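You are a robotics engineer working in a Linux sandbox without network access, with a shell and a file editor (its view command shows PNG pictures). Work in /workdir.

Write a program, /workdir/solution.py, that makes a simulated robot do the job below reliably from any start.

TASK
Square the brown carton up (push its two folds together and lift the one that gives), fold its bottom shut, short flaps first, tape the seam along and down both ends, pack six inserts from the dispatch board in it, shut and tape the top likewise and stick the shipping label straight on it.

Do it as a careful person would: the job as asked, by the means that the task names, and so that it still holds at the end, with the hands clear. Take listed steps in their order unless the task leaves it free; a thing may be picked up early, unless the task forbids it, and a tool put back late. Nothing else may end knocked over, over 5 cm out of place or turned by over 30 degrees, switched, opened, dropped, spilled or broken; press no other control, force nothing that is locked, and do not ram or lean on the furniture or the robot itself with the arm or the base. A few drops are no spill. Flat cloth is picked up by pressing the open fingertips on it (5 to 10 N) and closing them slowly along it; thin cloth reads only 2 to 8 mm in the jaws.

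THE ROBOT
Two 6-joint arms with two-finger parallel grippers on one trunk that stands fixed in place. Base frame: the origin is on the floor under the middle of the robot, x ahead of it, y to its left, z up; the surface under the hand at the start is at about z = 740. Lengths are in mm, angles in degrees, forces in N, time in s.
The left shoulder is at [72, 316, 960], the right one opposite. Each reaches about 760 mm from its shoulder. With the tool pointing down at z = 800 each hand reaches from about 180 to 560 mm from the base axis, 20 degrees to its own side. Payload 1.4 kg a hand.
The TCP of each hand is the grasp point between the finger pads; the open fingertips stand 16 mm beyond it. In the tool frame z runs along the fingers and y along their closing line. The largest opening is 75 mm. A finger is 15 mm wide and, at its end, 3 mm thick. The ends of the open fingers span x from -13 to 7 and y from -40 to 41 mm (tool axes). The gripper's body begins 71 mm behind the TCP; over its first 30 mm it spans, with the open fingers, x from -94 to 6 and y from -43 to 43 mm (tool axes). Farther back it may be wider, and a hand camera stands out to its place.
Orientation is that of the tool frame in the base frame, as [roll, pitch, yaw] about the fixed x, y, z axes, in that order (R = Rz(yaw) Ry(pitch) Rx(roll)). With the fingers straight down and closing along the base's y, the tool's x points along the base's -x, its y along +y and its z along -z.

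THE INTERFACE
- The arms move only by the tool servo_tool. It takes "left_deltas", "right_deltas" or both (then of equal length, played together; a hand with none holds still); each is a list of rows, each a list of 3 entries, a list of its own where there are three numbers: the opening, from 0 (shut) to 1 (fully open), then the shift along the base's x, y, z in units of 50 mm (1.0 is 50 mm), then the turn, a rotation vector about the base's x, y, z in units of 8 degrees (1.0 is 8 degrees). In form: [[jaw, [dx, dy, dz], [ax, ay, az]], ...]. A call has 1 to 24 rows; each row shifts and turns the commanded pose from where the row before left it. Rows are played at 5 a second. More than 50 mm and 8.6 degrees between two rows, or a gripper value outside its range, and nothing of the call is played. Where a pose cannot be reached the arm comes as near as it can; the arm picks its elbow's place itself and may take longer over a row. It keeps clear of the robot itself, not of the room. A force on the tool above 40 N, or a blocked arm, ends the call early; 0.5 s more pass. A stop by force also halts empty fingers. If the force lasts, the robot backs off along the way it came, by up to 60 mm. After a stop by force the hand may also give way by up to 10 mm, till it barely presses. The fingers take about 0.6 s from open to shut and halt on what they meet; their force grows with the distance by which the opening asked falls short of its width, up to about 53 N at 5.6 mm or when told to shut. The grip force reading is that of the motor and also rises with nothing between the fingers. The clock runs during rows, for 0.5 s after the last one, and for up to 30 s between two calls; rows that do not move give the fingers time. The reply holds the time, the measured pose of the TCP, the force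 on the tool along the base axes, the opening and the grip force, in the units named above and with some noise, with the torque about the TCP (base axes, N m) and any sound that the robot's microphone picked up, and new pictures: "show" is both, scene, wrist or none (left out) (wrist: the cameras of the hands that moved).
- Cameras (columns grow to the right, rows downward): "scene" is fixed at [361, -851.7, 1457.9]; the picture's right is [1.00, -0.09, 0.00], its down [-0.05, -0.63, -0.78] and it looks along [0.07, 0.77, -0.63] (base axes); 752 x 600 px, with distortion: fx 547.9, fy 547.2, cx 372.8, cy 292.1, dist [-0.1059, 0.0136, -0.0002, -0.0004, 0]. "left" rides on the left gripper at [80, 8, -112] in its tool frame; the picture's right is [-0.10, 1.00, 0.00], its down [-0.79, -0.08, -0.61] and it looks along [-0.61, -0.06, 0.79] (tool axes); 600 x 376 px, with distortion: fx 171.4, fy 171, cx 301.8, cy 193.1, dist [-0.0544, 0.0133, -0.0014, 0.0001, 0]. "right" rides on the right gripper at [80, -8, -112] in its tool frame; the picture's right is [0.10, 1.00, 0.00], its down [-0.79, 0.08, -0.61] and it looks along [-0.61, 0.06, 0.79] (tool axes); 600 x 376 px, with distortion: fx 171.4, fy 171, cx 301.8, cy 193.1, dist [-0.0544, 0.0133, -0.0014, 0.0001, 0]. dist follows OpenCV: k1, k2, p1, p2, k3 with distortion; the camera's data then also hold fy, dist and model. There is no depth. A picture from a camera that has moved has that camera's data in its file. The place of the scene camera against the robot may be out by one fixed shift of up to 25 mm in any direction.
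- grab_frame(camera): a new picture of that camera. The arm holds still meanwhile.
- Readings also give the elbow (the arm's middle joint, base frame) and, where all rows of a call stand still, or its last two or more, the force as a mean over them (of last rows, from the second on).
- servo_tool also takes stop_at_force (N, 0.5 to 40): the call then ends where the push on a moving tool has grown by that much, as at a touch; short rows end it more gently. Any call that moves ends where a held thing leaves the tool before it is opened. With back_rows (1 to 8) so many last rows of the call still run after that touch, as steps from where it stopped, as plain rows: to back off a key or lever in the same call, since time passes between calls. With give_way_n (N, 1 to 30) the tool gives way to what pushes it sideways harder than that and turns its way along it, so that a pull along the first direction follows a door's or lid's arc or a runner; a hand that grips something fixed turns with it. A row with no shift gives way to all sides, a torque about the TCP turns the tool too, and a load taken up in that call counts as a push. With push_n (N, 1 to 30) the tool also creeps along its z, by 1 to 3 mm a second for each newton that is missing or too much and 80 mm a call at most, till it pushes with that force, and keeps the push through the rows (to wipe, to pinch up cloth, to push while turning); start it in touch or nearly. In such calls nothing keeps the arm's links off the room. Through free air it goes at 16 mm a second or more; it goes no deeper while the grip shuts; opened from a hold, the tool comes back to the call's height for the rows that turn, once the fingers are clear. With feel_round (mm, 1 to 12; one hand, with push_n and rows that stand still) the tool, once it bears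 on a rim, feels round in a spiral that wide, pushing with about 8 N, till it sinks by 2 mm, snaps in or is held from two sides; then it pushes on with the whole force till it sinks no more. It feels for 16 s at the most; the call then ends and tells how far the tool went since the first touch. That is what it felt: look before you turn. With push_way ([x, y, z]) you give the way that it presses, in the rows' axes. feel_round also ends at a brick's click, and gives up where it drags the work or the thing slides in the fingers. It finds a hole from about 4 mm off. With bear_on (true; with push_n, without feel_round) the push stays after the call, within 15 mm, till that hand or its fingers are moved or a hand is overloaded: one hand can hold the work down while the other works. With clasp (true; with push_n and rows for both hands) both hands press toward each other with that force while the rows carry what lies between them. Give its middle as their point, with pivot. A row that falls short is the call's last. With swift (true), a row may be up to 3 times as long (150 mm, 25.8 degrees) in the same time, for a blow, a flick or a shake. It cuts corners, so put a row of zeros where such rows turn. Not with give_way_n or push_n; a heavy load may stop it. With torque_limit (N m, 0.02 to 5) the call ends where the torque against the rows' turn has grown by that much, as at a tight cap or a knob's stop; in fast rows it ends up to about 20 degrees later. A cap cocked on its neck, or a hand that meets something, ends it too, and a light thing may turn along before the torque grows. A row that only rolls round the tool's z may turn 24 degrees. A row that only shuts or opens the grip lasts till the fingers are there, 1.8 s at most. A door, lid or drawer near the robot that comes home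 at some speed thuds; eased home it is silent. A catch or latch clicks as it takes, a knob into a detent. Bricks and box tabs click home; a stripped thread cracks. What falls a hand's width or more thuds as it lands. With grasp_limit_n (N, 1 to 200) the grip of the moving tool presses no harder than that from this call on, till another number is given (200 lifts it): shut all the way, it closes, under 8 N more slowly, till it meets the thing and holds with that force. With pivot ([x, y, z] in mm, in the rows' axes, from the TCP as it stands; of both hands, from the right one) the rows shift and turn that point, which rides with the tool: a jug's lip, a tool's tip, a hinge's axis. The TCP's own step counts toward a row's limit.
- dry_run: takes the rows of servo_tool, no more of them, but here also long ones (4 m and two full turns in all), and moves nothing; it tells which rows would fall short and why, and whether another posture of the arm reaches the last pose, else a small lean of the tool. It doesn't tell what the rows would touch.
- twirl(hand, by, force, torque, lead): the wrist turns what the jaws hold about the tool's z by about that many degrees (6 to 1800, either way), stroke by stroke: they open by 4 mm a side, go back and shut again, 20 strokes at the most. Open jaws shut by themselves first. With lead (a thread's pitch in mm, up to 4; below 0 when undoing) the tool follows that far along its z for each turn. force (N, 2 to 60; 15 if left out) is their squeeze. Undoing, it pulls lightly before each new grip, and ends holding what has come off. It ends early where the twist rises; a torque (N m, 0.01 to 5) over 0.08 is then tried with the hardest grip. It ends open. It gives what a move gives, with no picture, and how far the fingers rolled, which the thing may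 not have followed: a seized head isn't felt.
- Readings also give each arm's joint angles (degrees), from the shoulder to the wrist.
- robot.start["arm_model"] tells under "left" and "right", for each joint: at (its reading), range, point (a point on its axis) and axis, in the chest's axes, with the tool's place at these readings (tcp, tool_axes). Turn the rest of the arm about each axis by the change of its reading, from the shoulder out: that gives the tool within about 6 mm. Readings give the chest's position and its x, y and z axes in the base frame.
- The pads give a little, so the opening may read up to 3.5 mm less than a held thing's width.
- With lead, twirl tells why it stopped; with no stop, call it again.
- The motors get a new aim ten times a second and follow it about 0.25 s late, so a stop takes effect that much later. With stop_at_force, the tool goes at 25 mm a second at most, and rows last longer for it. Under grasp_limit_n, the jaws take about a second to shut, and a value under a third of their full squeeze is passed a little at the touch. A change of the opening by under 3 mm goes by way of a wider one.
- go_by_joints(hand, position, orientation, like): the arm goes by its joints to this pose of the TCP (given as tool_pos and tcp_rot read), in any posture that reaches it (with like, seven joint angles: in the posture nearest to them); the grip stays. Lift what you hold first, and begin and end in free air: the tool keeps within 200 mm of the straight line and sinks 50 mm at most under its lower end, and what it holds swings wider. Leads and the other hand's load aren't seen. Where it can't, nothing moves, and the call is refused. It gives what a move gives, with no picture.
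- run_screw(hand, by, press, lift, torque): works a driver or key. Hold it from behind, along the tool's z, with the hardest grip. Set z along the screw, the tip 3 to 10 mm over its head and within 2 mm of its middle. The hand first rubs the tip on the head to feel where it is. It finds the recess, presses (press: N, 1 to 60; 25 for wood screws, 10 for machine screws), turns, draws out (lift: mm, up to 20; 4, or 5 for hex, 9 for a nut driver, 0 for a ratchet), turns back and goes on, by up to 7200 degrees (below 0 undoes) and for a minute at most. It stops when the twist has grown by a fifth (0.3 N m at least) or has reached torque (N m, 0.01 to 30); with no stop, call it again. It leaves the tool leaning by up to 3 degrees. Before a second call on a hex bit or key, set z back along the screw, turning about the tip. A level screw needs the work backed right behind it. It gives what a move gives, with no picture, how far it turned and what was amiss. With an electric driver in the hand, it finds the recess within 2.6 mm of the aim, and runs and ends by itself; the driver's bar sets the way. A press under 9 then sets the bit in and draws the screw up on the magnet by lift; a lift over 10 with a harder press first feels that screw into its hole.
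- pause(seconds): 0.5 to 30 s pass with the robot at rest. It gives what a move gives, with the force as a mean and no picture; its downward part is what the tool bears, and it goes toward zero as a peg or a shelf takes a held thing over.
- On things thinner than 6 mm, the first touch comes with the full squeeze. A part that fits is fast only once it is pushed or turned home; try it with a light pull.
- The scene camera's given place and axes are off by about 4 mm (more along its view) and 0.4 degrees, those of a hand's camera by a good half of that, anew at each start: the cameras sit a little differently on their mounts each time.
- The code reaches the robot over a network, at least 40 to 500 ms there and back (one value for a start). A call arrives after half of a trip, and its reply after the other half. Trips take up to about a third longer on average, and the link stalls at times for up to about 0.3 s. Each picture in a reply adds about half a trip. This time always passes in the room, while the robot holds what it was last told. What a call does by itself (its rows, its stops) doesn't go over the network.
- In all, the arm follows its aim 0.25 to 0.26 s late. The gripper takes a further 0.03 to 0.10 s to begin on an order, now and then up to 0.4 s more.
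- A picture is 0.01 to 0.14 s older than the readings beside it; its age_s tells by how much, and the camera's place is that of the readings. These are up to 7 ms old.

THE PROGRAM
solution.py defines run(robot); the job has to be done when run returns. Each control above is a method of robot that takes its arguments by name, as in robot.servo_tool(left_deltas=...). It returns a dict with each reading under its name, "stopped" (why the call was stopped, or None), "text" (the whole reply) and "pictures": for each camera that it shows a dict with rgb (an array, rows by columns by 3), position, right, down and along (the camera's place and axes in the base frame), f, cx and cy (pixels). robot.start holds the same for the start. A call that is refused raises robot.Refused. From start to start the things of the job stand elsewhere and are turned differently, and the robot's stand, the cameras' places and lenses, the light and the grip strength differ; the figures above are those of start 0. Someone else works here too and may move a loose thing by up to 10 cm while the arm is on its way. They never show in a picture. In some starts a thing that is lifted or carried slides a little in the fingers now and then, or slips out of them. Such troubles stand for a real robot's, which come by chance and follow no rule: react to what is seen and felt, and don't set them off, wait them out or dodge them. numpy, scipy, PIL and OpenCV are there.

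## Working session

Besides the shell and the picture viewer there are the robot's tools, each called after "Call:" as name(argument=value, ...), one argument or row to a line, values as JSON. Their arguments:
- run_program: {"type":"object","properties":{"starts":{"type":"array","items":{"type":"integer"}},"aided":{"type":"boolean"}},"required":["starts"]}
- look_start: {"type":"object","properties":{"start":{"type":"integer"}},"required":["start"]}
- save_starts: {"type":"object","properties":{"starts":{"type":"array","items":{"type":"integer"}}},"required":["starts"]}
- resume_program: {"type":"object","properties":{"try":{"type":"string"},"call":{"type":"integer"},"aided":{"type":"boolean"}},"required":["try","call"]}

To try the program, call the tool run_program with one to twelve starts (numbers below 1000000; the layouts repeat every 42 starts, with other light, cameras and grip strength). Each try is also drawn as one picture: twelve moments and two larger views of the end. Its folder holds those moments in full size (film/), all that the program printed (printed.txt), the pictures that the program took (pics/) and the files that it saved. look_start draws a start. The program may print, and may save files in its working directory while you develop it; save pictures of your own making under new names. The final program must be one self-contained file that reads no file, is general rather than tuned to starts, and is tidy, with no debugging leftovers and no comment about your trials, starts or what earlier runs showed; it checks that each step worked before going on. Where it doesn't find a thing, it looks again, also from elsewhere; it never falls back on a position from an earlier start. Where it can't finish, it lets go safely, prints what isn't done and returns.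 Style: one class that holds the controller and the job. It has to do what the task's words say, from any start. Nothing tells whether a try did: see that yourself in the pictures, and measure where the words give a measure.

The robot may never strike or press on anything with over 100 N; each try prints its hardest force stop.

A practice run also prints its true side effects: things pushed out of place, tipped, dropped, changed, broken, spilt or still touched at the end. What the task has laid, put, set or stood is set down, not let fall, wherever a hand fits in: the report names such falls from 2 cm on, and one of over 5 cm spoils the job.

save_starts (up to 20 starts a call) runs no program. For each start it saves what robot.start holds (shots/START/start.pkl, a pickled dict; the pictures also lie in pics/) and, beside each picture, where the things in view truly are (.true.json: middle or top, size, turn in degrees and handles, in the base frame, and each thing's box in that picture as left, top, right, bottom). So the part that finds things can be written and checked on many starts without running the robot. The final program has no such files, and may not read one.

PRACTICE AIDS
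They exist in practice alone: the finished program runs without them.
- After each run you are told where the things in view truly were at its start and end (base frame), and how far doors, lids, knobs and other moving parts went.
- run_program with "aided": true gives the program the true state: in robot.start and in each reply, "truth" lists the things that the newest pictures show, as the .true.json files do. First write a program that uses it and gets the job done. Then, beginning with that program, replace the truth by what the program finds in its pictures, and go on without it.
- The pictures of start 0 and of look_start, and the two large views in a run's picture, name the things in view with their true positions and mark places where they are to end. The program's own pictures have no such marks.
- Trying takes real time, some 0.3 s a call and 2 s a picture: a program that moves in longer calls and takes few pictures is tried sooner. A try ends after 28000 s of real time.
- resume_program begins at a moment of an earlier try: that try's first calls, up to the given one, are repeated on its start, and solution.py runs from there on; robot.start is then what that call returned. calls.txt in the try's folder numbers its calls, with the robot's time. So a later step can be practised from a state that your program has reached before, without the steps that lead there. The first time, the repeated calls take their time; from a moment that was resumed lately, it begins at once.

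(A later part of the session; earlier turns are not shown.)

```bash
cd /workdir; cat dev/src/00_head.py dev/src/10_geo.py dev/src/15_shapes.py
```

```text
"""Squares up, tapes, packs, shuts and labels a carton with two soft arms.

Lengths are in mm, angles in degrees and forces in N. A pose is a 4 x 4 matrix in the base
frame. A hand is LEFT or RIGHT, which is also the sign of y on its side.
"""
import contextlib
import itertools

import cv2
import numpy as np
from scipy.sparse.csgraph import dijkstra
from scipy.spatial.transform import Rotation

LEFT, RIGHT = HANDS = (1, -1)
NAME = {LEFT: "left", RIGHT: "right"}
X, Y, Z = np.eye(3)

# The arms: link lengths, joint ranges, and how the soft joints behave.
SHOULDER, UPPER_ARM, FOREARM, WRIST_LINK, ELBOW_BEND = 20.0, 264.0, 252.2, 74.1, 13.77
WRIST = np.array([-44.0, 0, -166.2])
LOW = np.array([-147.0, -87, 21, -87, 4, -117])
HIGH = np.array([172.0, 117, 174, 87, 176, 117])
STIFFNESS = np.array([80.0, 80, 80, 10, 10, 10])  # N m per radian
FRICTION = np.array([0.35, 0.95, 0.95, 0.9, 1.05, 0.9])  # how far a joint trails its aim
FLEX = np.array([0.1, 0.03, 0.04, 0.08, 0.11, 0.12])  # unread yield per degree of that trail

# Points of the shut fingers' end, and balls (x, y, z, radius) that cover the hand.
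TIP, HEEL, TOE = np.array([[-3.0, 0, 16], [-13, 0, 16], [7, 0, 16]])
FINGER = np.array([(-8, 1, 12, 4), (2, 1, 12, 4), (-13, 2, 0, 6), (0, 2, 0, 6), (-22, 3, -16, 8),
                   (-3, 5, -16, 9), (-38, 5, -34, 10), (-6, 8, -35, 12), (-72, 6, -58, 11),
                   (-42, 9, -55, 14), (-8, 12, -57, 15)], float)
PALM = np.array([(x, y, -86, 21) for x in (-76, -44, -12) for y in (-25, 25)]
                + [(-44, 0, -120, 35), (-44, 0, -160, 38), (-44, 0, -195, 32), (15, 0, -115, 11),
                   (38, 0, -115, 11), (60, 0, -115, 12), (86, 0, -119, 24)], float)

TABLE = 740.0
BOARD_TOP = 748.0
INSERT_TOP = 782.0
LABEL_TOP = 823.0
GUN_HEIGHT = 777.0
# The tape gun in its own frame: roller, weight, centre of gravity, and balls that cover it.
ROLLER, GUN_WEIGHT, GUN_BALANCE = np.array([141.0, -50, 0]), 3.5, np.array([20.0, 0, 0])
GUN_BALLS = np.array([(x, -18.5, 0, 19) for x in (-138, -105, -30)] + [(105, -25, 0, 25), (141, -50, -12, 14), (141, -50, 12, 14)]
                     + [(36 + x, 8 + y, 0, 27) for x, y in ((31, 0), (15, 27), (-15, 27), (-31, 0), (-15, -27), (15, -27))])
ON_TOP, ON_WALL = 65.3, 136.3  # the roller's middle from the carton's, as it rolls on these
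FLAP, FLAP_NOTCH = 86.0, (1.0, 3.0)
# How the carton can rest: its turn from standing, and its middle's height with square and sheared walls.
POSTURES = {"lying": (-90 * X, 3.7, 85), "on flaps": (0 * X, 137, 0), "on end": (90 * Y, 3.7, 120),
            "upright": (0 * X, 53, 0)}
INSERT_WEIGHT, INSERT_BALLS = 0.5, np.array([(x, y, 17, 21) for x in (-8, 8) for y in (-20, 20)])
INSERTS = [f"insert {number}" for number in range(1, 7)]
SURE = 0.4  # the share of its edges that shows a thing to be there


def unit(v):
    v = np.asarray(v, float)
    return v / (np.linalg.norm(v, axis=-1, keepdims=True) + 1e-12)


def stack(*parts):
    return np.stack(np.broadcast_arrays(*parts), -1).astype(float)


def dot(a, b):
    return (a * b).sum(-1)


def sin(angle):
    return np.sin(np.radians(angle))


def cos(angle):
    return np.cos(np.radians(angle))


def heading(v):
    return np.degrees(np.arctan2(v[..., 1], v[..., 0]))


def wrap(angle, period=360):
    return (angle + period / 2) % period - period / 2


def pose(axes=np.eye(3), place=(0, 0, 0)):
    out = np.zeros(np.broadcast_shapes(np.shape(axes)[:-2], np.shape(place)[:-1]) + (4, 4))
    out[..., :3, :3], out[..., :3, 3], out[..., 3, 3] = axes, place, 1
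    return out


def shift(x=0, y=0, z=0):
    return pose(place=stack(x, y, z))


def turn(axis, angle=1.0):
    """The pose turned by the rotation vector axis * angle."""
    vector = np.asarray(axis, float) * np.asarray(angle, float)[..., None]
    axes = Rotation.from_rotvec(vector.reshape(-1, 3), degrees=True).as_matrix()
    return pose(axes.reshape(vector.shape + (3,)))


def aligned(z, x):
    """The pose with this z axis, and its x axis as near to x as can be."""
    z = unit(z)
    y = unit(np.cross(z, x))
    return pose(stack(np.cross(y, z), y, z))


def put(frame, points):
    return rotate(frame, points) + frame[..., :3, 3]


def rotate(frame, vectors):
    return (frame[..., :3, :3] @ np.asarray(vectors, float)[..., None])[..., 0]


def placed(frame, point, place):
    """The frame, shifted so that this point of it comes to the place."""
    return pose(place=place - put(frame, point)) @ frame


def inverse(frame):
    return np.linalg.inv(frame)


def twist(a, b):
    """Shift and rotation vector that lead from pose a to pose b."""
    axes = b[..., :3, :3] @ np.swapaxes(a[..., :3, :3], -1, -2)
    vector = Rotation.from_matrix(axes.reshape(-1, 3, 3)).as_rotvec(degrees=True)
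    return b[..., :3, 3] - a[..., :3, 3], vector.reshape(axes.shape[:-1])


def blend(a, b, share, pivot=(0, 0, 0)):
    share = np.asarray(share, float)
    place = put(a, pivot) + share[..., None] * (put(b, pivot) - put(a, pivot))
    return placed(turn(twist(a, b)[1], share) @ a, pivot, place)


def box_distance(points, box):
    """Signed distance from a box, which is its frame and its half sizes."""
    frame, half = box
    over = np.abs((points - frame[:3, 3]) @ frame[:3, :3]) - half
    return np.linalg.norm(np.maximum(over, 0), axis=-1) + np.minimum(over.max(-1), 0)


def box(frame, low, high):
    return frame @ pose(place=np.add(low, high) / 2), np.subtract(high, low) / 2


def chain(hand, joints):
    """The tool's pose, and the places of shoulder, elbow, forearm's crook and end, and wrist motor."""
    base, lift, elbow, pitch, swing, roll = np.moveaxis(np.asarray(joints, float), -1, 0)
    out = stack(cos(base), -hand * sin(base), 0)
    across = np.cross(Z, out)

    def along(rise):
        return cos(rise)[..., None] * out + sin(rise)[..., None] * Z

    a = np.array([60, 300 * hand, 960]) + SHOULDER * out
    b = a + UPPER_ARM * along(90 - lift)
    c = b + FOREARM * along(90 - lift - elbow + ELBOW_BEND)
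    link, under = along(90 - lift - elbow - pitch), along(-lift - elbow - pitch)
    z = sin(swing)[..., None] * link - hand * cos(swing)[..., None] * across
    x = cos(roll)[..., None] * under - hand * sin(roll)[..., None] * np.cross(z, under)
    wrist = c + WRIST_LINK * link
    return placed(aligned(z, x), WRIST, wrist), (a, b, c - 245 * along(90 - lift - elbow), c, wrist - 66 * under)


def nominal_mount(hand):
    return shift(79.6, 8 * hand, -112.3) @ aligned((-0.6093, -0.0595 * hand, 0.7907),
                                                   (-0.0975 * hand, 0.9952, 0))


def forward(hand, joints):
    return chain(hand, joints)[0]


def solve(hand, tool):
    """Joint angles for a pose. Beyond the arm's length the elbow's angle leaves its range."""
    wrist = put(tool, WRIST) - [60, 300 * hand, 960]
    out = unit(wrist * [1, 1, 0])
    across = np.cross(Z, out)
    x, z = tool[..., :3, 0], tool[..., :3, 2]
    link = unit(z - across * dot(z, across)[..., None])
    end = wrist - WRIST_LINK * link - SHOULDER * out
    span = np.linalg.norm(end, axis=-1)
    bend = (span ** 2 - UPPER_ARM ** 2 - FOREARM ** 2) / (2 * UPPER_ARM * FOREARM)
    bend = np.degrees(np.arccos(np.clip(bend, -1, 1)))
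    rise = heading(stack(dot(end, out), end[..., 2])) + heading(
        stack(UPPER_ARM + FOREARM * cos(bend), FOREARM * sin(bend)))
    elbow = bend + ELBOW_BEND - np.maximum(span - UPPER_ARM - FOREARM, 0) / 3
    pitch = wrap(rise - bend - ELBOW_BEND - heading(stack(dot(link, out), link[..., 2])))
    swing = heading(stack(-hand * dot(z, across), dot(z, link)))
    under = np.cross(across, link)
    roll = heading(stack(dot(under, x), -hand * dot(np.cross(under, x), z)))
    return stack(-hand * heading(out), 90 - rise, elbow, pitch, swing, roll)


def eased(hand, tool, pivot=TIP):
    """The pose, leant outward about a point of the tool as far as the wrist's range calls for."""
    for _ in range(6):
        joints = solve(hand, tool)
        axis = stack(-hand * sin(joints[..., 0]), -cos(joints[..., 0]), 0)
        lean = 0.6 * np.maximum(np.maximum(joints[..., 3] - 76, 2 * (38 - joints[..., 2])).clip(None, 20), 0)
        tool = placed(turn(axis, lean) @ tool, pivot, put(tool, pivot))
    return tool


def jacobian(hand, joints, point):
    """Shift of a point of the tool per degree of each joint, a row for each."""
    joints = np.asarray(joints)[..., None, :]
    return (put(forward(hand, joints + 0.01 * np.eye(6)), point)
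            - put(forward(hand, joints), point)) / 0.01


def lean_for(hand, joints, point, force):
    """How far the joints' aims must lead for this point of the tool to exert the force."""
    torque = dot(jacobian(hand, joints, point), np.asarray(force, float)[..., None, :])
    return np.degrees(np.degrees(torque) / 1000 / STIFFNESS) * (1 + FLEX)


# The things of the job, each as a list of boxes. Values start with x, y and yaw, and may come in rows.

def level(values, height=0.0):
    values = np.asarray(values, float)
    return shift(values[..., 0], values[..., 1], height) @ turn(Z, values[..., 2])


def block(length, width, low, high):
    return lambda values: [box(level(values), (-length / 2, -width / 2, low), (length / 2, width / 2, high))]


def leaflet_shape(values):
    return [box(level(values, TABLE + 2) @ turn(Y, -60), (0, -210, -1), (297, 210, 1))]


def gun_parts(frame):
    """Handle, roll, hub and roller."""
    return [box(frame, (-153.5, -29.5, -16), (-33, -7.5, 16)), box(frame, (-19, -47, -24), (91, 63, 24)),
            box(frame, (-2, -30, 24), (74, 46, 25)), box(frame, (128.5, -62.5, -25), (153.5, -37.5, 25))]


def gun_shape(values):
    return gun_parts(level(values, GUN_HEIGHT))


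def carton_frame(values, posture):
    """The carton's middle, with x along its long walls and z toward the end that is worked on."""
    tip, rise, side = POSTURES[posture]
    return level(values, TABLE + rise + side * sin(np.asarray(values)[..., 3])) @ turn(tip)


def carton_parts(values, posture):
    """Walls, flaps of the worked end and flaps of the other end, each in the order +y, +x, -y, -x.

    The values go on with the angle between the walls and the eight flaps' angles.
    """
    values = np.asarray(values, float)
    frame, skew = carton_frame(values, posture), values[..., 3]
    long_wall = shift(85 * cos(skew), 85 * sin(skew) + 2)
    short_wall = shift(120) @ turn(Z, skew - 180) @ shift(0, 2)
    walls = [(frame @ turn(Z, about) @ wall, half) for about in (0, 180)
             for wall, half in ((long_wall, np.array([120, 1.8, 51])), (short_wall, np.array([85, 1.8, 47])))]
    flaps = [box(wall @ turn(Y, 180 * end) @ shift(z=half[2]) @ turn(X, values[..., 4 + 4 * end + i]),
                 (FLAP_NOTCH[i % 2] - half[0], -1.8, 0), (half[0] - FLAP_NOTCH[i % 2], 1.8, FLAP))
             for end in (0, 1) for i, (wall, half) in enumerate(walls)]
    return walls + flaps


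def balance(parts):
    """The centre of gravity of boxes of one material."""
    return np.average([frame[:3, 3] for frame, _ in parts], 0, [half.prod() for _, half in parts])


SHAPES = {"table edge": block(1, 1000, TABLE - 2, TABLE), "leaflet": leaflet_shape,
          "taping board": block(270, 330, TABLE, BOARD_TOP), "gun": gun_shape,
          "label": block(76, 114, LABEL_TOP - 1, LABEL_TOP),
          "dispatch board": block(180, 320, TABLE, BOARD_TOP),
          **dict.fromkeys(INSERTS, block(48, 72, BOARD_TOP, INSERT_TOP))}


def sideways(hand, lean, pitch):
    """A hand that points ahead and down by pitch, leans out to its side and has its camera outermost."""
    return turn(Y, pitch) @ aligned(stack(cos(lean), -hand * sin(lean), 0), hand * Y)


def outline(half):
    """Short strokes along a box's edges, as their two ends. A square box stands for a drum."""
    if half[0] == half[1]:
        angles = np.arange(0, 360, 400 / half[0])[:, None] + np.degrees([[[0]], [[1 / half[0]]]])
        return stack(half[0] * cos(angles), half[0] * sin(angles), [-half[2], half[2]]).reshape(2, -1, 3)
    strokes = []
    for axis, a, b in itertools.product(range(3), (-1, 1), (-1, 1)):
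        along = np.linspace(-half[axis], half[axis], 2 + int(half[axis] / 5))[1:-1] + [[0], [1]]
        strokes.append(np.roll(stack(along, a * half[axis - 2], b * half[axis - 1]), axis, -1))
    return np.concatenate(strokes, 1)


def hidden(points, eye, parts):
    """Which points lie behind any of these boxes."""
    out = np.zeros(len(points), bool)
    for frame, half in parts:
        half = np.maximum(half * ([0.8, 0.8, 1] if half[0] == half[1] else 1) - 0.7, 0.01)
        start = (points - frame[:3, 3]) @ frame[:3, :3]
        way = (eye - points) @ frame[:3, :3] + 1e-9
        a, b = (-half - start) / way, (half - start) / way
        out |= np.minimum(a, b).max(1).clip(0) < np.maximum(a, b).min(1).clip(None, 1)
    return out
```

```bash
cd /workdir; cat dev/src/20_arm.py
```

```text
class CartonJob:
    """The controller of both arms, what it knows of the bench, and the job's steps."""

    def __init__(self, robot):
        self.robot = robot
        self.reading = robot.start
        self.random = np.random.default_rng(0)
        self.offset = {h: np.zeros(6) for h in HANDS}  # true less read joint angles
        self.mount = {h: nominal_mount(h) for h in HANDS}
        self.point = {h: TIP for h in HANDS}  # the point of the tool that works
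        self.load = {h: None for h in HANDS}  # weight, its place and the balls of a held thing
        self.held = {}  # the frame of a held thing in the tool's
        self.jaw = {h: min(1.0, self.reading[NAME[h] + "_opening"] / 75) for h in HANDS}
        self.things = {"table": [box(pose(), (150, -1000, 600), (1200, 1000, TABLE))],
                       "robot": [box(pose(), (-100, -400, 800), (130, 400, 915))]}
        self.known = {}  # the values of each thing's shape
        self.posture = "lying"
        self.home = None  # where the tape gun belongs
        self.packed = []
        self.rips = 0  # how often tape was heard to come off the roll
        self.command, self.goal, self.force, self.way, self.trim = {}, {}, {}, {}, {}
        self.start_from_readings()

    # ---------------------------------------------------------------- driving the arms

    def call(self, name, **arguments):
        reply = getattr(self.robot, name)(**arguments)
        self.reading = {**self.reading, **reply}
        self.rips += "rip" in reply["text"].partition("heard:")[2].partition("\n")[0]
        return reply

    def read_pose(self, hand):
        angles = self.reading[NAME[hand] + "_tcp_rot"]
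        return pose(Rotation.from_euler("xyz", angles, degrees=True).as_matrix(),
                    self.reading[NAME[hand] + "_tool_pos"])

    def joints(self, hand, read=None):
        """The true joint angles, as well as they are known."""
        read = solve(hand, self.read_pose(hand) if read is None else read)
        return read + self.offset[hand] + FLEX * (read - solve(hand, self.command[hand]))

    def tool(self, hand):
        return forward(hand, self.joints(hand))

    def wanted(self, hand):
        return forward(hand, self.goal[hand])

    def error(self, hand):
        """From the working point to where it should be."""
        return put(self.wanted(hand), self.point[hand]) - put(self.tool(hand), self.point[hand])

    def opening(self, hand):
        return self.reading[NAME[hand] + "_opening"]

    def start_from_readings(self):
        """The robot holds its measured poses at the start and after a stop."""
        for hand in HANDS:
            self.command[hand] = self.read_pose(hand)
            self.goal[hand] = self.joints(hand)
            self.force[hand], self.way[hand], self.trim[hand] = np.zeros(3), np.zeros(6), np.zeros(6)

    def recover(self):
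        """After rows that were not played, makes the measured poses the commanded ones."""
        self.start_from_readings()
        for hand, tool in self.command.items():
            with contextlib.suppress(self.robot.Refused):
                self.call("go_by_joints", hand=NAME[hand], position=tool[:3, 3].tolist(),
                          orientation=Rotation.from_matrix(tool[:3, :3]).as_euler("xyz", degrees=True).tolist())

    def send(self, aims, jaws):
        """Plays rows of motor angles and jaw openings, split as the robot needs them."""
        rows = {h: [] for h in aims}
        for i in range(len(next(iter(aims.values())))):
            ends = {h: forward(h, np.clip(aims[h][i], LOW, HIGH)) for h in aims}
            steps = {h: twist(self.command[h], ends[h]) for h in aims}
            parts = 1 + int(max(max(np.linalg.norm(d) / 49, np.linalg.norm(r) / 8.5)
                                for d, r in steps.values()))
            for hand, (d, r) in steps.items():
                self.command[hand], self.jaw[hand] = ends[hand], float(jaws[hand][i])
                rows[hand] += parts * [[self.jaw[hand], (d / 50 / parts).tolist(),
                                        (r / 8 / parts).tolist()]]
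        for first in range(0, len(rows[hand]), 24):
            self.call("servo_tool", **{NAME[h] + "_deltas": rows[h][first:first + 24] for h in rows})
            if self.reading["stopped"]:
                self.start_from_readings()
                raise RuntimeError(f"the arm was stopped: {self.reading['stopped']}")
            if "approached as far as" in self.reading["text"]:
                self.recover()
                raise RuntimeError("the arm fell short of its way")

    def follow(self, paths, forces=None, jaws=None, rest=True):
        """Follows rows of true joint angles, leading them for friction, weight and force."""
        aims, openings = {}, {}
        for hand, path in paths.items():
            force = (forces or {}).get(hand, np.zeros((len(path), 3)))
            aim = path - self.offset[hand] + self.trim[hand]
            aim += lean_for(hand, path, self.point[hand], force)
            if self.load[hand]:
                aim += lean_for(hand, path, self.load[hand][1], self.load[hand][0] * Z)
            lead = []
            for joints in path:
                self.way[hand] = np.clip(self.way[hand] + 4 * (joints - self.goal[hand]), -1, 1)
                self.goal[hand] = joints
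                lead.append(FRICTION * self.way[hand])
            self.force[hand] = force[-1]
            aims[hand] = aim + lead
            if rest:
                aims[hand] = np.vstack([aims[hand], aims[hand][-1], aim[-1] + 0.5 * lead[-1]])
            jaw = (jaws or {}).get(hand, self.jaw[hand])
            openings[hand] = np.interp(range(len(aims[hand])), (-1, len(path) - 1),
                                       (self.jaw[hand], jaw))
        self.send(aims, openings)

    def move(self, poses, forces=None, jaws=None, step=25, rest=True):
        """Moves the hands together in straight lines through their poses.

        Each hand exerts its force (one, or one for each pose) with its working point.
        """
        poses = {h: np.reshape(p, (-1, 4, 4)) for h, p in poses.items()}
        keys = {h: np.concatenate([[self.wanted(h)], poses[h]]) for h in poses}
        loads = {h: np.vstack([self.force[h], np.broadcast_to(
            (forces or {}).get(h, 0.0), (len(poses[h]), 3))]) for h in poses}
        paths, pushes = {h: [] for h in poses}, {h: [] for h in poses}
        for i in range(len(next(iter(poses.values())))):
            rows = 1 + int(max(max(
                np.linalg.norm(np.diff(put(keys[h][i:i + 2], self.point[h]), axis=0)) / step,
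                np.linalg.norm(twist(*keys[h][i:i + 2])[1]) / min(6.5, step / 3),
                np.linalg.norm(loads[h][i + 1] - loads[h][i]) / 2.5) for h in poses))
            share = np.arange(1, rows + 1) / rows
            for h in poses:
                paths[h].extend(solve(h, blend(*keys[h][i:i + 2], share, self.point[h])))
                pushes[h].extend(loads[h][i] + share[:, None] * (loads[h][i + 1] - loads[h][i]))
        for hand in poses:
            if self.slack(hand, np.array(paths[hand])).min() < -4:
                raise RuntimeError(f"the {NAME[hand]} hand cannot reach its work")
        self.follow({h: np.array(paths[h]) for h in poses},
                    {h: np.array(pushes[h]) for h in poses}, jaws, rest)

    def settle(self, *hands, within=2.5):
        """In free air: works the remaining error of the joints off."""
        for _ in range(3):
            hands = [h for h in hands if np.linalg.norm(self.error(h)) > within]
            if not hands:
                return
            for hand in hands:
                miss = self.goal[hand] - self.joints(hand)
                short = miss * self.way[hand] > 0
                self.trim[hand] = np.clip(self.trim[hand] + np.where(
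                    short | (abs(miss) > FRICTION), 0.8 * miss, 0), -4, 4)
                self.way[hand] = np.where(abs(miss) > 0.2, np.sign(miss), 0)
            self.follow({h: self.goal[h][None] for h in hands})

    def track(self, ways, axes, force, most, free=(1, 1, 1)):
        """Follows rows of poses and learns the force that this takes, along the free ones of these axes."""
        learnt = {h: np.array(force, float) for h in ways}
        for i in range(len(next(iter(ways.values())))):
            self.move({h: ways[h][i] for h in ways},
                      {h: rotate(axes[h][i], learnt[h]) for h in ways}, step=14, rest=False)
            for hand in ways:
                arm, along = (hand, self.goal[hand], self.point[hand]), axes[hand][i, :3, :3].T
                give = lean_for(*arm, along) @ jacobian(*arm) @ along.T + np.eye(3)
                learnt[hand] += 0.7 * np.linalg.solve(give, along @ self.error(hand) * free) * free
                learnt[hand] *= np.where(free, most / max(most, np.linalg.norm(learnt[hand] * free)), 1)

    def grip(self, hand, jaw):
        """Sets the jaws and waits for them."""
        self.send({hand: np.tile(solve(hand, self.command[hand]), (3, 1))}, {hand: [jaw] * 3})

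    # ---------------------------------------------------------------- keeping clear

    def slack(self, hand, joints):
        """Degrees left to the nearest end of a joint's range."""
        read = joints - self.offset[hand]
        return np.minimum(read - LOW, HIGH - read).min(-1)

    def balls(self, hand, joints, jaw=None, fingers=0, laden=True):
        """Centres and radii of the balls that cover an arm, less so many from each finger's end."""
        tool, (shoulder, elbow, crook, end, motor) = chain(hand, joints)
        finger = FINGER[fingers:] + [0, 37.5 * (self.jaw[hand] if jaw is None else jaw), 0, 0]
        held = self.load[hand][2] if self.load[hand] and laden else np.zeros((0, 4))
        local = np.vstack([finger, finger * [1, -1, 1, 1], PALM, held])
        links = [shoulder + t * (elbow - shoulder) for t in (0.4, 0.7, 1)]
        links += [crook + t * (end - crook) for t in (0.2, 0.4, 0.6, 0.8, 1)] + [motor]
        centres = local[:, :3] @ np.swapaxes(tool[..., :3, :3], -1, -2) + tool[..., None, :3, 3]
        return (np.concatenate([centres, np.stack(links, -2)], -2),
                np.r_[local[:, 3], 45, 50, 64, 52, 40, 36, 36, 42, 40])

    def room(self, hand, joints, jaw=None, fingers=0, ignore=(), parts=()):
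        """Distance between an arm and these boxes, or else the things on the bench."""
        centres, radii = self.balls(hand, joints, jaw, fingers, laden=not fingers)
        parts = parts or [part for name, boxes in self.things.items() if name not in ignore for part in boxes]
        return np.min([(box_distance(centres, part) - radii).min(-1) for part in parts], 0)

    def apart(self, hand, joints, others):
        """Distance between an arm and the other one."""
        (a, ra), (b, rb) = self.balls(hand, joints), self.balls(-hand, others)
        squares = (dot(a, a)[..., None] + dot(b, b)[..., None, :]
                   - 2 * a @ np.swapaxes(b, -1, -2))
        return (np.sqrt(np.maximum(squares, 0)) - ra[:, None] - rb).min((-1, -2))

    def clearance(self, hand, joints):
        return np.minimum(self.room(hand, joints), self.apart(hand, joints, self.goal[-hand]) - 10)

    def route(self, hand, target, margin):
        """Corners of a free way in joint space to the target, or None."""
        lever = np.array([8.0, 7, 6, 4.5, 4, 3])
        ends = np.array([self.goal[hand], target])
        tight = self.clearance(hand, ends) - 2

        def free(a, b):
            path = np.linspace(a, b, 3 + int(np.linalg.norm((b - a) * lever) / 18))
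            away = np.linalg.norm((path[:, None] - ends) * lever, axis=-1)
            return (self.clearance(hand, path) > np.minimum(margin, (tight + 0.1 * away).min(1))).all()

        if free(*ends):
            return ends
        spread = self.random.uniform(0.1, 1, (600, 1)) * [35, 30, 35, 45, 40, 45]
        nodes = self.random.normal(
            ends[0] + self.random.uniform(-0.3, 1.3, (600, 1)).clip(0, 1) * (ends[1] - ends[0]), spread)
        nodes = nodes[(self.slack(hand, nodes) > 2) & (self.clearance(hand, nodes) > margin + 5)]
        nodes = np.vstack([ends, nodes[:160]])
        cost = np.linalg.norm((nodes[:, None] - nodes) * lever, axis=-1) + 80
        proven = set()
        for _ in range(700):
            before = dijkstra(cost, indices=1, return_predecessors=True)[1]
            way = [0]
            while way[-1] > 1 or len(way) == 1:
                way.append(before[way[-1]])
            if way[-1] < 0:
                break
            for a, b in itertools.pairwise(way):
                if (a, b) not in proven and not free(nodes[a], nodes[b]):
                    cost[a, b] = cost[b, a] = np.inf
                    break
                proven.add((a, b))
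            else:
                return nodes[way]
        return None

    def travel(self, hand, target, jaw=None):
        """Goes to a pose by a way that touches nothing."""
        joints = solve(hand, target)
        if self.slack(hand, joints) < -2:
            raise RuntimeError(f"the {NAME[hand]} hand cannot reach its work")
        for margin in (30, 18, 10):
            corners = self.route(hand, joints, margin)
            if corners is not None:
                break
        else:
            raise RuntimeError(f"the {NAME[hand]} hand finds no free way")
        path, pace = [], 0.65 if self.load[hand] or margin < 20 else 1
        for a, b in itertools.pairwise(corners):
            tools = forward(hand, np.linspace(a, b, 11))
            d, r = (10 * np.linalg.norm(v, axis=1).max() for v in twist(tools[:-1], tools[1:]))
            share = np.linspace(0, 1, 3 + int(max(d / 38, r / 7) / pace))[1:, None]
            path.extend(a + (b - a) * (share - 0.06 * sin(360 * share)))
        self.trim[hand] *= 0.5
        self.follow({hand: np.array(path)}, jaws=None if jaw is None else {hand: jaw})

    def approach(self, ways, jaws=None):
        """Brings hands to the first poses of their ways. A hand that would be in the way is parked."""
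        for turn_number, (hand, way) in enumerate(ways.items()):
            joints = solve(hand, way[:1] if -hand in ways else way)
            if not turn_number and self.apart(hand, joints, self.goal[-hand]).min() < 35:
                self.park(-hand)
            self.travel(hand, way[0], None if self.load[hand] else (jaws or {}).get(hand, 0))
        self.settle(*ways)

    def rating(self, hand, ways, jaw=None, fingers=0, ignore=()):
        """Rates ways (rows of poses) by reach and room: 1 is ample, 0 is none."""
        joints = solve(hand, ways)
        reach = self.slack(hand, joints).min(-1) / 15
        rating = np.minimum(reach, 1) + 0.02 * np.minimum(reach, 3)
        good = reach > -0.2
        room = self.room(hand, joints[good], jaw, fingers, ignore).min(-1) / 20
        rating[good] += np.minimum(room - np.minimum(reach[good], 1), 0)
        return rating

    def touching(self, hand, ways, jaw, row):
        """Rates ways on which the fingertips move the carton, which they meet in this row."""
        return np.minimum(self.rating(hand, ways, jaw, ignore=("carton",)),
                          self.rating(hand, ways[:, row:row + 1], jaw, fingers=4) + 0.5)

    @staticmethod
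    def best(rating, *choices):
        """The best rating among the combinations of the choices, and its combination. First choices are liked."""
        options = np.array(list(itertools.product(*choices)), float)
        ratings = np.concatenate([rating(*part.T[..., None])
                                  for part in np.array_split(options, 1 + len(options) // 200)])
        best = np.argmax(ratings - 0.15 * (abs(options - options[0]) / (np.ptp(options, axis=0) + 1e-9)).sum(1))
        return ratings[best], options[best]

    def choose(self, what, rating, *choices):
        rating, option = self.best(rating, *choices)
        print("   choose", what, option, round(rating, 2))  # DEBUG
        if rating < -0.15:
            raise RuntimeError(f"there is no reach or room to {what}")
        return option
```

```bash
cd /workdir; cat dev/src/40_fit.py dev/src/50_square.py
```

```text
    # ---------------------------------------------------------------- finding things

    def edges(self, view, blur):
        """The picture's edges as vectors of twice their direction, spread over so many pixels; and its mask."""
        if "edges" not in view:
            image = np.log(cv2.GaussianBlur(view["rgb"].astype(np.float32), (0, 0), 0.8) + 15)
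            image = np.dstack([image.mean(-1), 1.5 * (image[..., 0] - image[..., 2])])
            slope = (cv2.Scharr(image, -1, 1, 0) + 1j * cv2.Scharr(image, -1, 0, 1)) / 32
            doubled = (slope ** 2).sum(-1)
            power, across = abs(doubled), np.angle(doubled) / 2
            at, step = stack(*np.indices(power.shape)[::-1]), stack(np.cos(across), np.sin(across))
            ridge = power >= np.maximum(self.sample(power, at + step), self.sample(power, at - step))
            doubled *= -1.0 * ridge * view["clear"] / (power + 0.025 ** 2)
            view["edges"] = stack(doubled.real, doubled.imag).astype(np.float32)
        spread = cv2.GaussianBlur(view["edges"], (0, 0), blur) * (2.5 * blur)
        spread /= np.maximum(1, np.hypot(spread[..., :1], spread[..., 1:]))
        return np.dstack([spread, view["clear"]])

    def rate(self, shape, rows, views, maps, hiding, most=None):
        """For rows of values, the share of a shape's edges that the pictures show there.

        What the shape hides of itself is judged from the first row.
        """
        parts = shape(rows)
        first = [(frame[0], half) for frame, half in parts]
        wires = [outline(half) for _, half in parts]
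        points = np.vstack([put(frame, wire[0]) for (frame, _), wire in zip(first, wires)])
        owner = np.repeat(range(len(parts)), [wire.shape[1] for wire in wires])
        wires = np.concatenate(wires, 1).astype(np.float32)
        frames = np.stack([frame[:, :3] for frame, _ in parts], 1).astype(np.float32)
        scores, total = np.zeros(len(rows)), np.full(len(rows), 10.0)
        for view, edges in zip(views, maps):
            seen = np.flatnonzero(~hidden(points, view["pose"][:3, 3], [*first, *hiding]))
            seen = np.sort(self.random.permutation(seen)[:most])
            for chunk in np.array_split(np.arange(len(rows)), 1 + len(rows) // 500) if len(seen) else ():
                start, end = self.pixels(view, np.concatenate(
                    [wires[:, None, seen[owner[seen] == i]] @ np.swapaxes(frames[chunk, i, :, :3], 1, 2)
                     + frames[chunk, None, i, :, 3] for i in np.unique(owner[seen])], 2))
                (x, y), (a, b, clear) = np.moveaxis(end - start, -1, 0), np.moveaxis(self.sample(edges, start), -1, 0)
                scores[chunk] += ((a * (x * x - y * y) + b * 2 * x * y) / (x * x + y * y + 0.02)).clip(0).sum(1)
                total[chunk] += (0.2 + 0.8 * clear).sum(1)
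        return scores / total

    def fit(self, shape, views, guess, spread, hiding=()):
        """The values, within their spread from the guess, that lay a shape best onto the edges; and how well.

        Rival candidates are improved by random steps, in ever sharper pictures, while the worst drop out.
        """
        guess, spread = np.array(guess, float), np.array(spread, float)
        corners = np.stack([put(frame, sign * half) for sign in (1, -1) for frame, half
                            in shape(guess + np.eye(len(guess) + 1, len(guess), -1))], 1)
        grain = np.minimum(1.5 / np.linalg.norm(corners[1:] - corners[0], axis=-1).max(1).clip(0.01), spread) + 1e-9
        count = int(np.clip(2 * np.prod(np.maximum(spread / (4 * grain), 1)), 300, 30000))
        rows = np.vstack([guess, guess + spread * self.random.uniform(-1, 1, (count, len(guess)))])
        rivals = min(32, 4 + count // 300)
        for blur in (6, 4, 2.6, 1.7, 1.2):
            maps = [self.edges(view, blur) for view in views]
            for _ in range(3):
                scores = self.rate(shape, rows, views, maps, hiding, 70 if rivals > 8 else 200)
                rows = rows[np.argsort(0.006 * (((rows - guess) / (spread + 1e-9)) ** 2).sum(1) - scores)]
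                elite = []
                while len(elite) < rivals and len(rows):
                    near = (abs(rows - rows[0]) < 2 * blur * grain).all(1)
                    elite.append(np.resize(rows[near], (6, len(guess))))
                    rows = rows[~near]
                parents = np.repeat(np.vstack(elite), max(6, 36 // len(elite)), 0)
                noise = self.random.normal(0, 0.5 * blur * grain, parents.shape)
                noise *= self.random.random(noise.shape) < 3 / np.count_nonzero(spread)
                rows = np.vstack([*elite, parents + noise]).clip(guess - spread, guess + spread)
            rivals = rivals // 2 + 1 if blur > 2 else 1
        best = elite[0].mean(0)
        return best, self.rate(shape, best[None], views, maps, hiding)[0]

    def showing(self, views, place, radius, count):
        """The pictures that show the surroundings of a place best."""
        ring = stack(place[0] + radius * cos(np.arange(0, 360, 30)), place[1] + radius * sin(np.arange(0, 360, 30)), 770)

        def worth(view):
            sight = view["pose"][:3, 3] - ring
            return np.mean(self.sample(view["clear"], self.pixels(view, ring)) * sight[:, 2] / dot(sight, sight))

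        return sorted(views, key=worth)[-count:]

    def shape(self, name):
        return SHAPES.get(name, lambda values: carton_parts(values, self.posture))

    def note(self, name, values):
        """Takes these values as the thing's state."""
        self.known[name] = np.array(values, float)
        self.things[name] = self.shape(name)(self.known[name])
        if name == "label":
            self.things["feeder"] = [box(level(values), (-64, -40, TABLE), (64, 90, LABEL_TOP))]

    def survey(self, views):
        """Finds everything on the bench."""
        def find(name, guess, spread):
            guess, spread = np.array(guess, float), np.array(spread, float)
            rough = self.fit(self.shape(name), self.showing(views, guess, 1.2 * spread[:2].max(), 10), guess, spread)[0]
            spread[:3] = np.minimum(spread[:3], (10, 10, 3))
            values, found = self.fit(self.shape(name), self.showing(views, rough, 80, 8), rough, spread)
            print("   found", name, values[:4], round(found, 2))  # DEBUG
            if found < 0.3:
                raise RuntimeError(f"the {name} is not to be seen")
            self.note(name, values)
            return values

        find("table edge", (280, 0, 0), (140, 0, 10))
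        find("leaflet", (720, 0, 0), (150, 200, 12))
        find("carton", np.r_[450, -50, 90, 2.2, np.zeros(8)], np.r_[170, 170, 90, np.zeros(9)])
        board = find("taping board", (450, -420, -90), (170, 170, 25))
        find("gun", board + [0, 60, 90], (110, 110, 30))
        find("label", board + [45, -60, 0], (110, 110, 20))
        board = find("dispatch board", (450, 350, 0), (170, 200, 90))
        for name, place in zip(INSERTS, itertools.product((-41, 41), (-102, 0, 102), (0,))):
            find(name, np.r_[put(level(board), place)[:2], board[2]], (30, 40, 25))
        del self.things["unknown"]

    def face(self, hand, target, distance, anew=False):
        """Brings a hand's camera to a view of the target from its own side: the nearest, or any."""
        for slopes, bearings, spread in (((38, 62), (25, 85), 30), ((30, 90), (10, 120), 70)):
            options = self.viewpoints(hand, target, distance + np.array([-spread, spread]), slopes,
                                      sorted(180 - hand * np.array(bearings)), 2500)
            if len(options):
                away = np.linalg.norm(options - self.goal[hand], axis=1) * (not anew)
                self.travel(hand, forward(hand, options[away.argmin()]), jaw=0)
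                return self.picture(hand)
        raise RuntimeError(f"the {NAME[hand]} hand finds no place to look from")

    def others(self, name):
        return [part for other, parts in self.things.items() if other not in (name, "table") for part in parts]

    def glance(self, hand, name, spread):
        """Corrects what is known of a thing by one picture from where the hand is, if that shows it well enough."""
        values, found = self.fit(self.shape(name), [self.picture(hand)], self.known[name], spread, self.others(name))
        print("   glance", name, values, round(found, 2))  # DEBUG
        if found > 0.7 * SURE:
            self.note(name, values)

    def look(self, name, spread, hands=HANDS, views=()):
        """Finds a thing near where it is expected, else all round there and from other places."""
        guess, spread, views = self.known[name], np.array(spread, float), list(views)
        target, hiding = balance(self.things[name]), self.others(name)
        for attempt in range(3):
            if attempt or not views:
                views += [self.face(hand, target, 350 if name == "carton" else 260, attempt) for hand in hands]
            values, found = self.fit(self.shape(name), views, guess, spread, hiding)
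            print("   look", name, values, round(found, 2))  # DEBUG
            if found < SURE:
                wide = np.r_[120, 120, 35, np.minimum(spread[3:], 1)]
                rough = self.fit(self.shape(name), views, guess, wide, hiding)[0]
                values, found = max((values, found), self.fit(self.shape(name), views, rough, spread, hiding),
                                    key=lambda fit: fit[1])
                print("   look wide", name, values, round(found, 2))  # DEBUG
            if found > SURE * (0.9 - 0.1 * attempt):
                self.note(name, values)
                return values
        raise RuntimeError(f"the {name} is not to be seen")

    # ---------------------------------------------------------------- squaring up

    def look_at_carton(self, skew=5, flaps=(3, 3, 3, 3), place=30):
        return self.look("carton", np.r_[place, place, place / 3, skew, flaps, np.zeros(4)])

    def expect(self, place=None, skew=None, flaps=None):
        """Notes what a step should have made of the carton."""
        values = self.known["carton"].copy()
        for where, new in ((slice(0, 3), place), (3, skew), (slice(4, 8), flaps)):
            if new is not None:
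                values[where] = new
        self.note("carton", values)

    def gap(self, places, length, width):
        """Distance from the other things of a rectangle on the table, for rows of x, y and yaw."""
        rim = outline(np.array([length / 2, width / 2, 1]))[0]
        rim = rim[rim[:, 2] > 0][::2] * [1, 1, 0]
        points = put(level(places)[..., None, :, :], np.vstack([rim + 745 * Z, rim + 780 * Z]))
        return np.min([box_distance(points, part).min(-1) for name, parts in self.things.items()
                       if name not in ("table", "table edge", "robot", "carton") for part in parts], 0)

    def on_table(self, places):
        """How far places lie beyond the table's near edge."""
        return put(inverse(level(self.known["table edge"])), np.asarray(places) * [1, 1, 0])[..., 0]

    def slide(self, place):
        """Slides the flat or the shut carton with two fingertips pressed on it."""
        path = level(np.linspace(self.known["carton"][:3], place, 7))
        height, spans, press = (752, (115, 80), 4) if self.posture == "lying" else (TABLE + 106, (85, 60), 6)
        ways = {}
        for hand in HANDS:
            def way(along, lean, pitch):
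                return placed(sideways(hand, lean, pitch), HEEL, put(
                    path[np.r_[0, 0:7, 6]], stack(hand * along, 0, height + np.r_[45, np.zeros(7), 45])))
            ways[hand] = way(*self.choose("slide the carton", lambda *o: self.rating(
                hand, way(*o), 0, ignore=("table", "carton")), spans, (25, 40, 10), (85, 70, 55, 40, 28)))
        self.approach(ways)
        self.move({h: ways[h][1] for h in HANDS}, step=12)
        self.track({h: ways[h][np.r_[1:8, 7, 7]] for h in HANDS}, dict.fromkeys(HANDS, level(np.zeros((9, 3)))),
                   -press * Z, 7, free=(1, 1, 0))
        self.move({h: ways[h][7:] for h in HANDS})
        self.expect(place)

    def shove(self):
        """Brings the flat carton to where its folds are easy to get at. Tells whether it had to."""
        start = self.known["carton"][:3]
        places = start + self.random.uniform(-1, 1, (900, 3)) ** 3 * [110, 90, 25]
        places[:450, 2] += 90 - start[2]
        places[0] = start
        gaps = self.gap(places, 414, 274)
        worth = (np.minimum(gaps / 22, 1) - abs(places[:, 2] - 90) / 50 - abs(places[:, 1] + 40) / 700
                 - np.maximum(abs(places[:, 0] - 420) - 30, 0) / 200
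                 - np.maximum(125 - self.on_table(places), 0) / 40)
        for i in np.argsort(-worth):
            if worth[i] < worth[0] + 0.25:
                return False
            path = np.linspace(start, places[i], 7)
            if self.gap(path, 414, 274).min() > min(gaps[0] - 1, 8):
                break
        print("   shove", start, path[-1], gaps[0], gaps[i])  # DEBUG
        self.slide(path[-1])
        return True

    def floor_frame(self):
        """The frame on the floor under the middle of the wall that the lying carton rests on."""
        return level(self.known["carton"]) @ shift(85 * cos(self.known["carton"][3]))

    @staticmethod
    def fingers_at(hand, floor, along, across, height, lean, pitch, jaw=0):
        """Fingers that lean out along the lying carton, the outer one's end at this place."""
        tool = floor @ turn(X, pitch) @ aligned(stack(-hand * sin(lean), 0, -cos(lean)), Y)
        return placed(tool, TIP + stack(0, 37.5 * hand * jaw, 0),
                      put(floor, stack(along, across, height + 10 * abs(sin(pitch)))))

    def lift_fold(self, attempt):
        """Pushes the folds together, lifts the right one until the walls are past square, and lets it back."""
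        floor, rest = self.floor_frame(), self.known["carton"][3]
        inward, slide, pitches = floor[:3, 0], 105 * (rest < 20), (0, -10, -20, -30, -40, 10)
        skews = np.maximum(rest, [0, 0, 0, 8 + 3 * (attempt % 2), 16, 28, 40, 52, 65, 78, 90, 103, 116])
        push = np.interp(skews, (12, 16, 28, 52, 78), (21 + min(attempt, 3), 14, 7, 5, 3.5))[:, None] * inward
        rise = np.interp(skews, (52, 90), (0.6, -3))[:, None] * Z

        def stop(out, across, lean, pitch):
            along = 123 + out * np.array([1, 1, 0, 0, 0, 0]) - slide * np.array([0, 0, 0, 1, 1, 1]) + [0, 0, 0, 0, 0, 40]
            return self.fingers_at(LEFT, floor, along, across, TABLE + np.array([70, 0, 0, 2, 2, 40]),
                                   np.where(np.arange(6) < 4, lean, 55), pitch)

        def lift(out, across, lean, pitch):
            step = np.arange(len(skews))
            return self.fingers_at(RIGHT, floor, -123 - 170 * cos(skews) - out * (step < 2), across,
                                   TABLE - np.interp(skews, (28, 90), (6, 14)) + 170 * sin(skews) + 70 * (step == 0),
                                   lean + (15 - lean) * np.interp(skews, (16, 52), (0, 1)), pitch)

        clear = {"jaw": 0, "ignore": ("table", "carton")}
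        left = stop(*self.choose("stop the fold", lambda *o: self.rating(LEFT, stop(*o), **clear),
                                 (16, 9), (0, 15, -15, 30, -30), (38, 28, 18), pitches))
        right = lift(*self.choose("lift the fold", lambda *o: self.rating(RIGHT, lift(*o), **clear),
                                  (16, 9), (0, 15, -15, 30, -30), (-15, -8, 0), pitches))

        def press(held, steps):
            self.move({LEFT: np.tile(left[held], (len(steps), 1, 1)), RIGHT: right[steps]},
                      {LEFT: -2.5 * Z - push[steps], RIGHT: (push + rise)[steps]}, step=8)

        def span():
            return np.linalg.norm(put(self.tool(LEFT), TIP) - put(self.tool(RIGHT), TIP))

        self.approach({LEFT: left, RIGHT: right})
        self.move({LEFT: left[1], RIGHT: right[1]}, step=12)
        self.move({LEFT: left[1:3], RIGHT: right[1:3]}, {h: [-2 * Z, -2 * Z - 3 * h * inward] for h in HANDS}, step=4)
        flat = span()
        self.move({LEFT: left[2], RIGHT: right[3]}, {LEFT: -2 * Z - 4 * inward, RIGHT: rise[3] + 4 * inward}, step=8)
        press(2, [3])
        press(2, [4, 5, 6])
        print("   span", round(flat), round(span()))  # DEBUG
        if rest < 12 and not 11 < flat - span() < 48:
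            self.move({LEFT: left[[2, 2, 1, 0]], RIGHT: right[[4, 2, 1, 0]]},
                      {h: np.outer((3, 2, 0, 0), -h * inward) for h in HANDS}, step=12)
            return
        press(2, [7, 8, 9, 10])
        right = pose(place=-slide * inward) @ right
        self.move({LEFT: left[3], RIGHT: right[10]}, {LEFT: -Z - 4 * inward, RIGHT: 2.5 * inward - Z}, step=10)
        press(4, [10, 11, 12])
        self.move({RIGHT: [*right[10:6:-1], pose(place=30 * (Z - inward)) @ right[7]],
                   LEFT: left[[4, 4, 4, 4, 5]]}, {h: np.outer((2, 1, 0, 0, 0), -h * inward) for h in HANDS}, step=14)
        self.expect(np.r_[put(floor, (85 * cos(125) - slide, 0, 0))[:2], self.known["carton"][2]], 55)

    def overbend(self):
        """Takes the upper right edge between the open fingers and leans the carton far over to the left.

        The left hand stops the lower edge until the pressure from above keeps it from sliding.
        """
        floor, rest = self.floor_frame(), self.known["carton"][3]
        inward, pitches = floor[:3, 0], (0, -10, -20, -30, -40, 10)
        skews = np.r_[rest, rest, np.linspace(rest, 110, 5), 124, 138, 124, 110, 96, 96]
        out, up = np.array([[28, 28] + 10 * [0] + [25], [55, 5] + 9 * [0] + [5, 55]])
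        push = (np.outer([0, 0, 1.5, 3, 3, 3, 1.5, 1, 1, 0.5, 0, 0, 0], inward)
                - np.outer([0, 0, 0, 1, 2, 4, 8, 8, 9, 6, 3, 0, 0], Z))

        def stop(lean, across, pitch):
            return self.fingers_at(LEFT, floor, 123 + np.array([25, 20, 0, 30, 75]), across,
                                   TABLE + np.array([50, 1, 1, 25, 90]), lean - np.array([0, 0, 0, 0, 15]), pitch)

        def astride(across, pitch):
            along = -123 - out - 170 * cos(skews) - 25 * np.tan(np.radians(np.maximum(skews, 60) - 90))
            return self.fingers_at(RIGHT, floor, along, across, TABLE - 21 + up + 170 * sin(skews), 30, pitch, 0.66)

        left = stop(*self.choose("stop the edge", lambda *o: self.rating(LEFT, stop(*o), 0, ignore=("table", "carton")),
                                 (55, 48, 40), (0, 15, -15, 30, -30), pitches))
        right = astride(*self.choose("bend the carton", lambda *o: self.rating(RIGHT, astride(*o), 0.66, ignore=("carton",)),
                                     (0, 15, -15, 30), pitches))
        self.approach({LEFT: left, RIGHT: right}, {RIGHT: 0.66})
        self.move({LEFT: left[1:3], RIGHT: right[1:3]}, {LEFT: -2 * Z, RIGHT: push[1:3]}, step=10)
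        self.move({LEFT: left[[2] * 4], RIGHT: right[3:7]}, {LEFT: -2 * Z - 3 * inward, RIGHT: push[3:7]}, step=8)
        self.move({LEFT: left[2:]}, step=20)
        self.move({RIGHT: right[7:9]}, {RIGHT: push[7:9]}, step=8)
        self.call("pause", seconds=4)
        self.move({RIGHT: right[9:]}, {RIGHT: push[9:]}, step=14)
        self.expect(np.r_[floor[:2, 3], self.known["carton"][2]], 88)

    def square_up(self):
        self.look_at_carton(skew=35 * (self.known["carton"][3] > 3), flaps=np.zeros(4))
        for _ in range(2):
            if self.known["carton"][3] < 10 and self.shove():
                self.look_at_carton(skew=0, flaps=np.zeros(4))
        for attempt in range(8):
            skew = self.known["carton"][3]
            if skew > 84:
                return
            if skew < 40:
                self.lift_fold(attempt)
            else:
                self.overbend()
            self.look_at_carton(skew=35, place=45)
        raise RuntimeError("the carton does not stay square")
```

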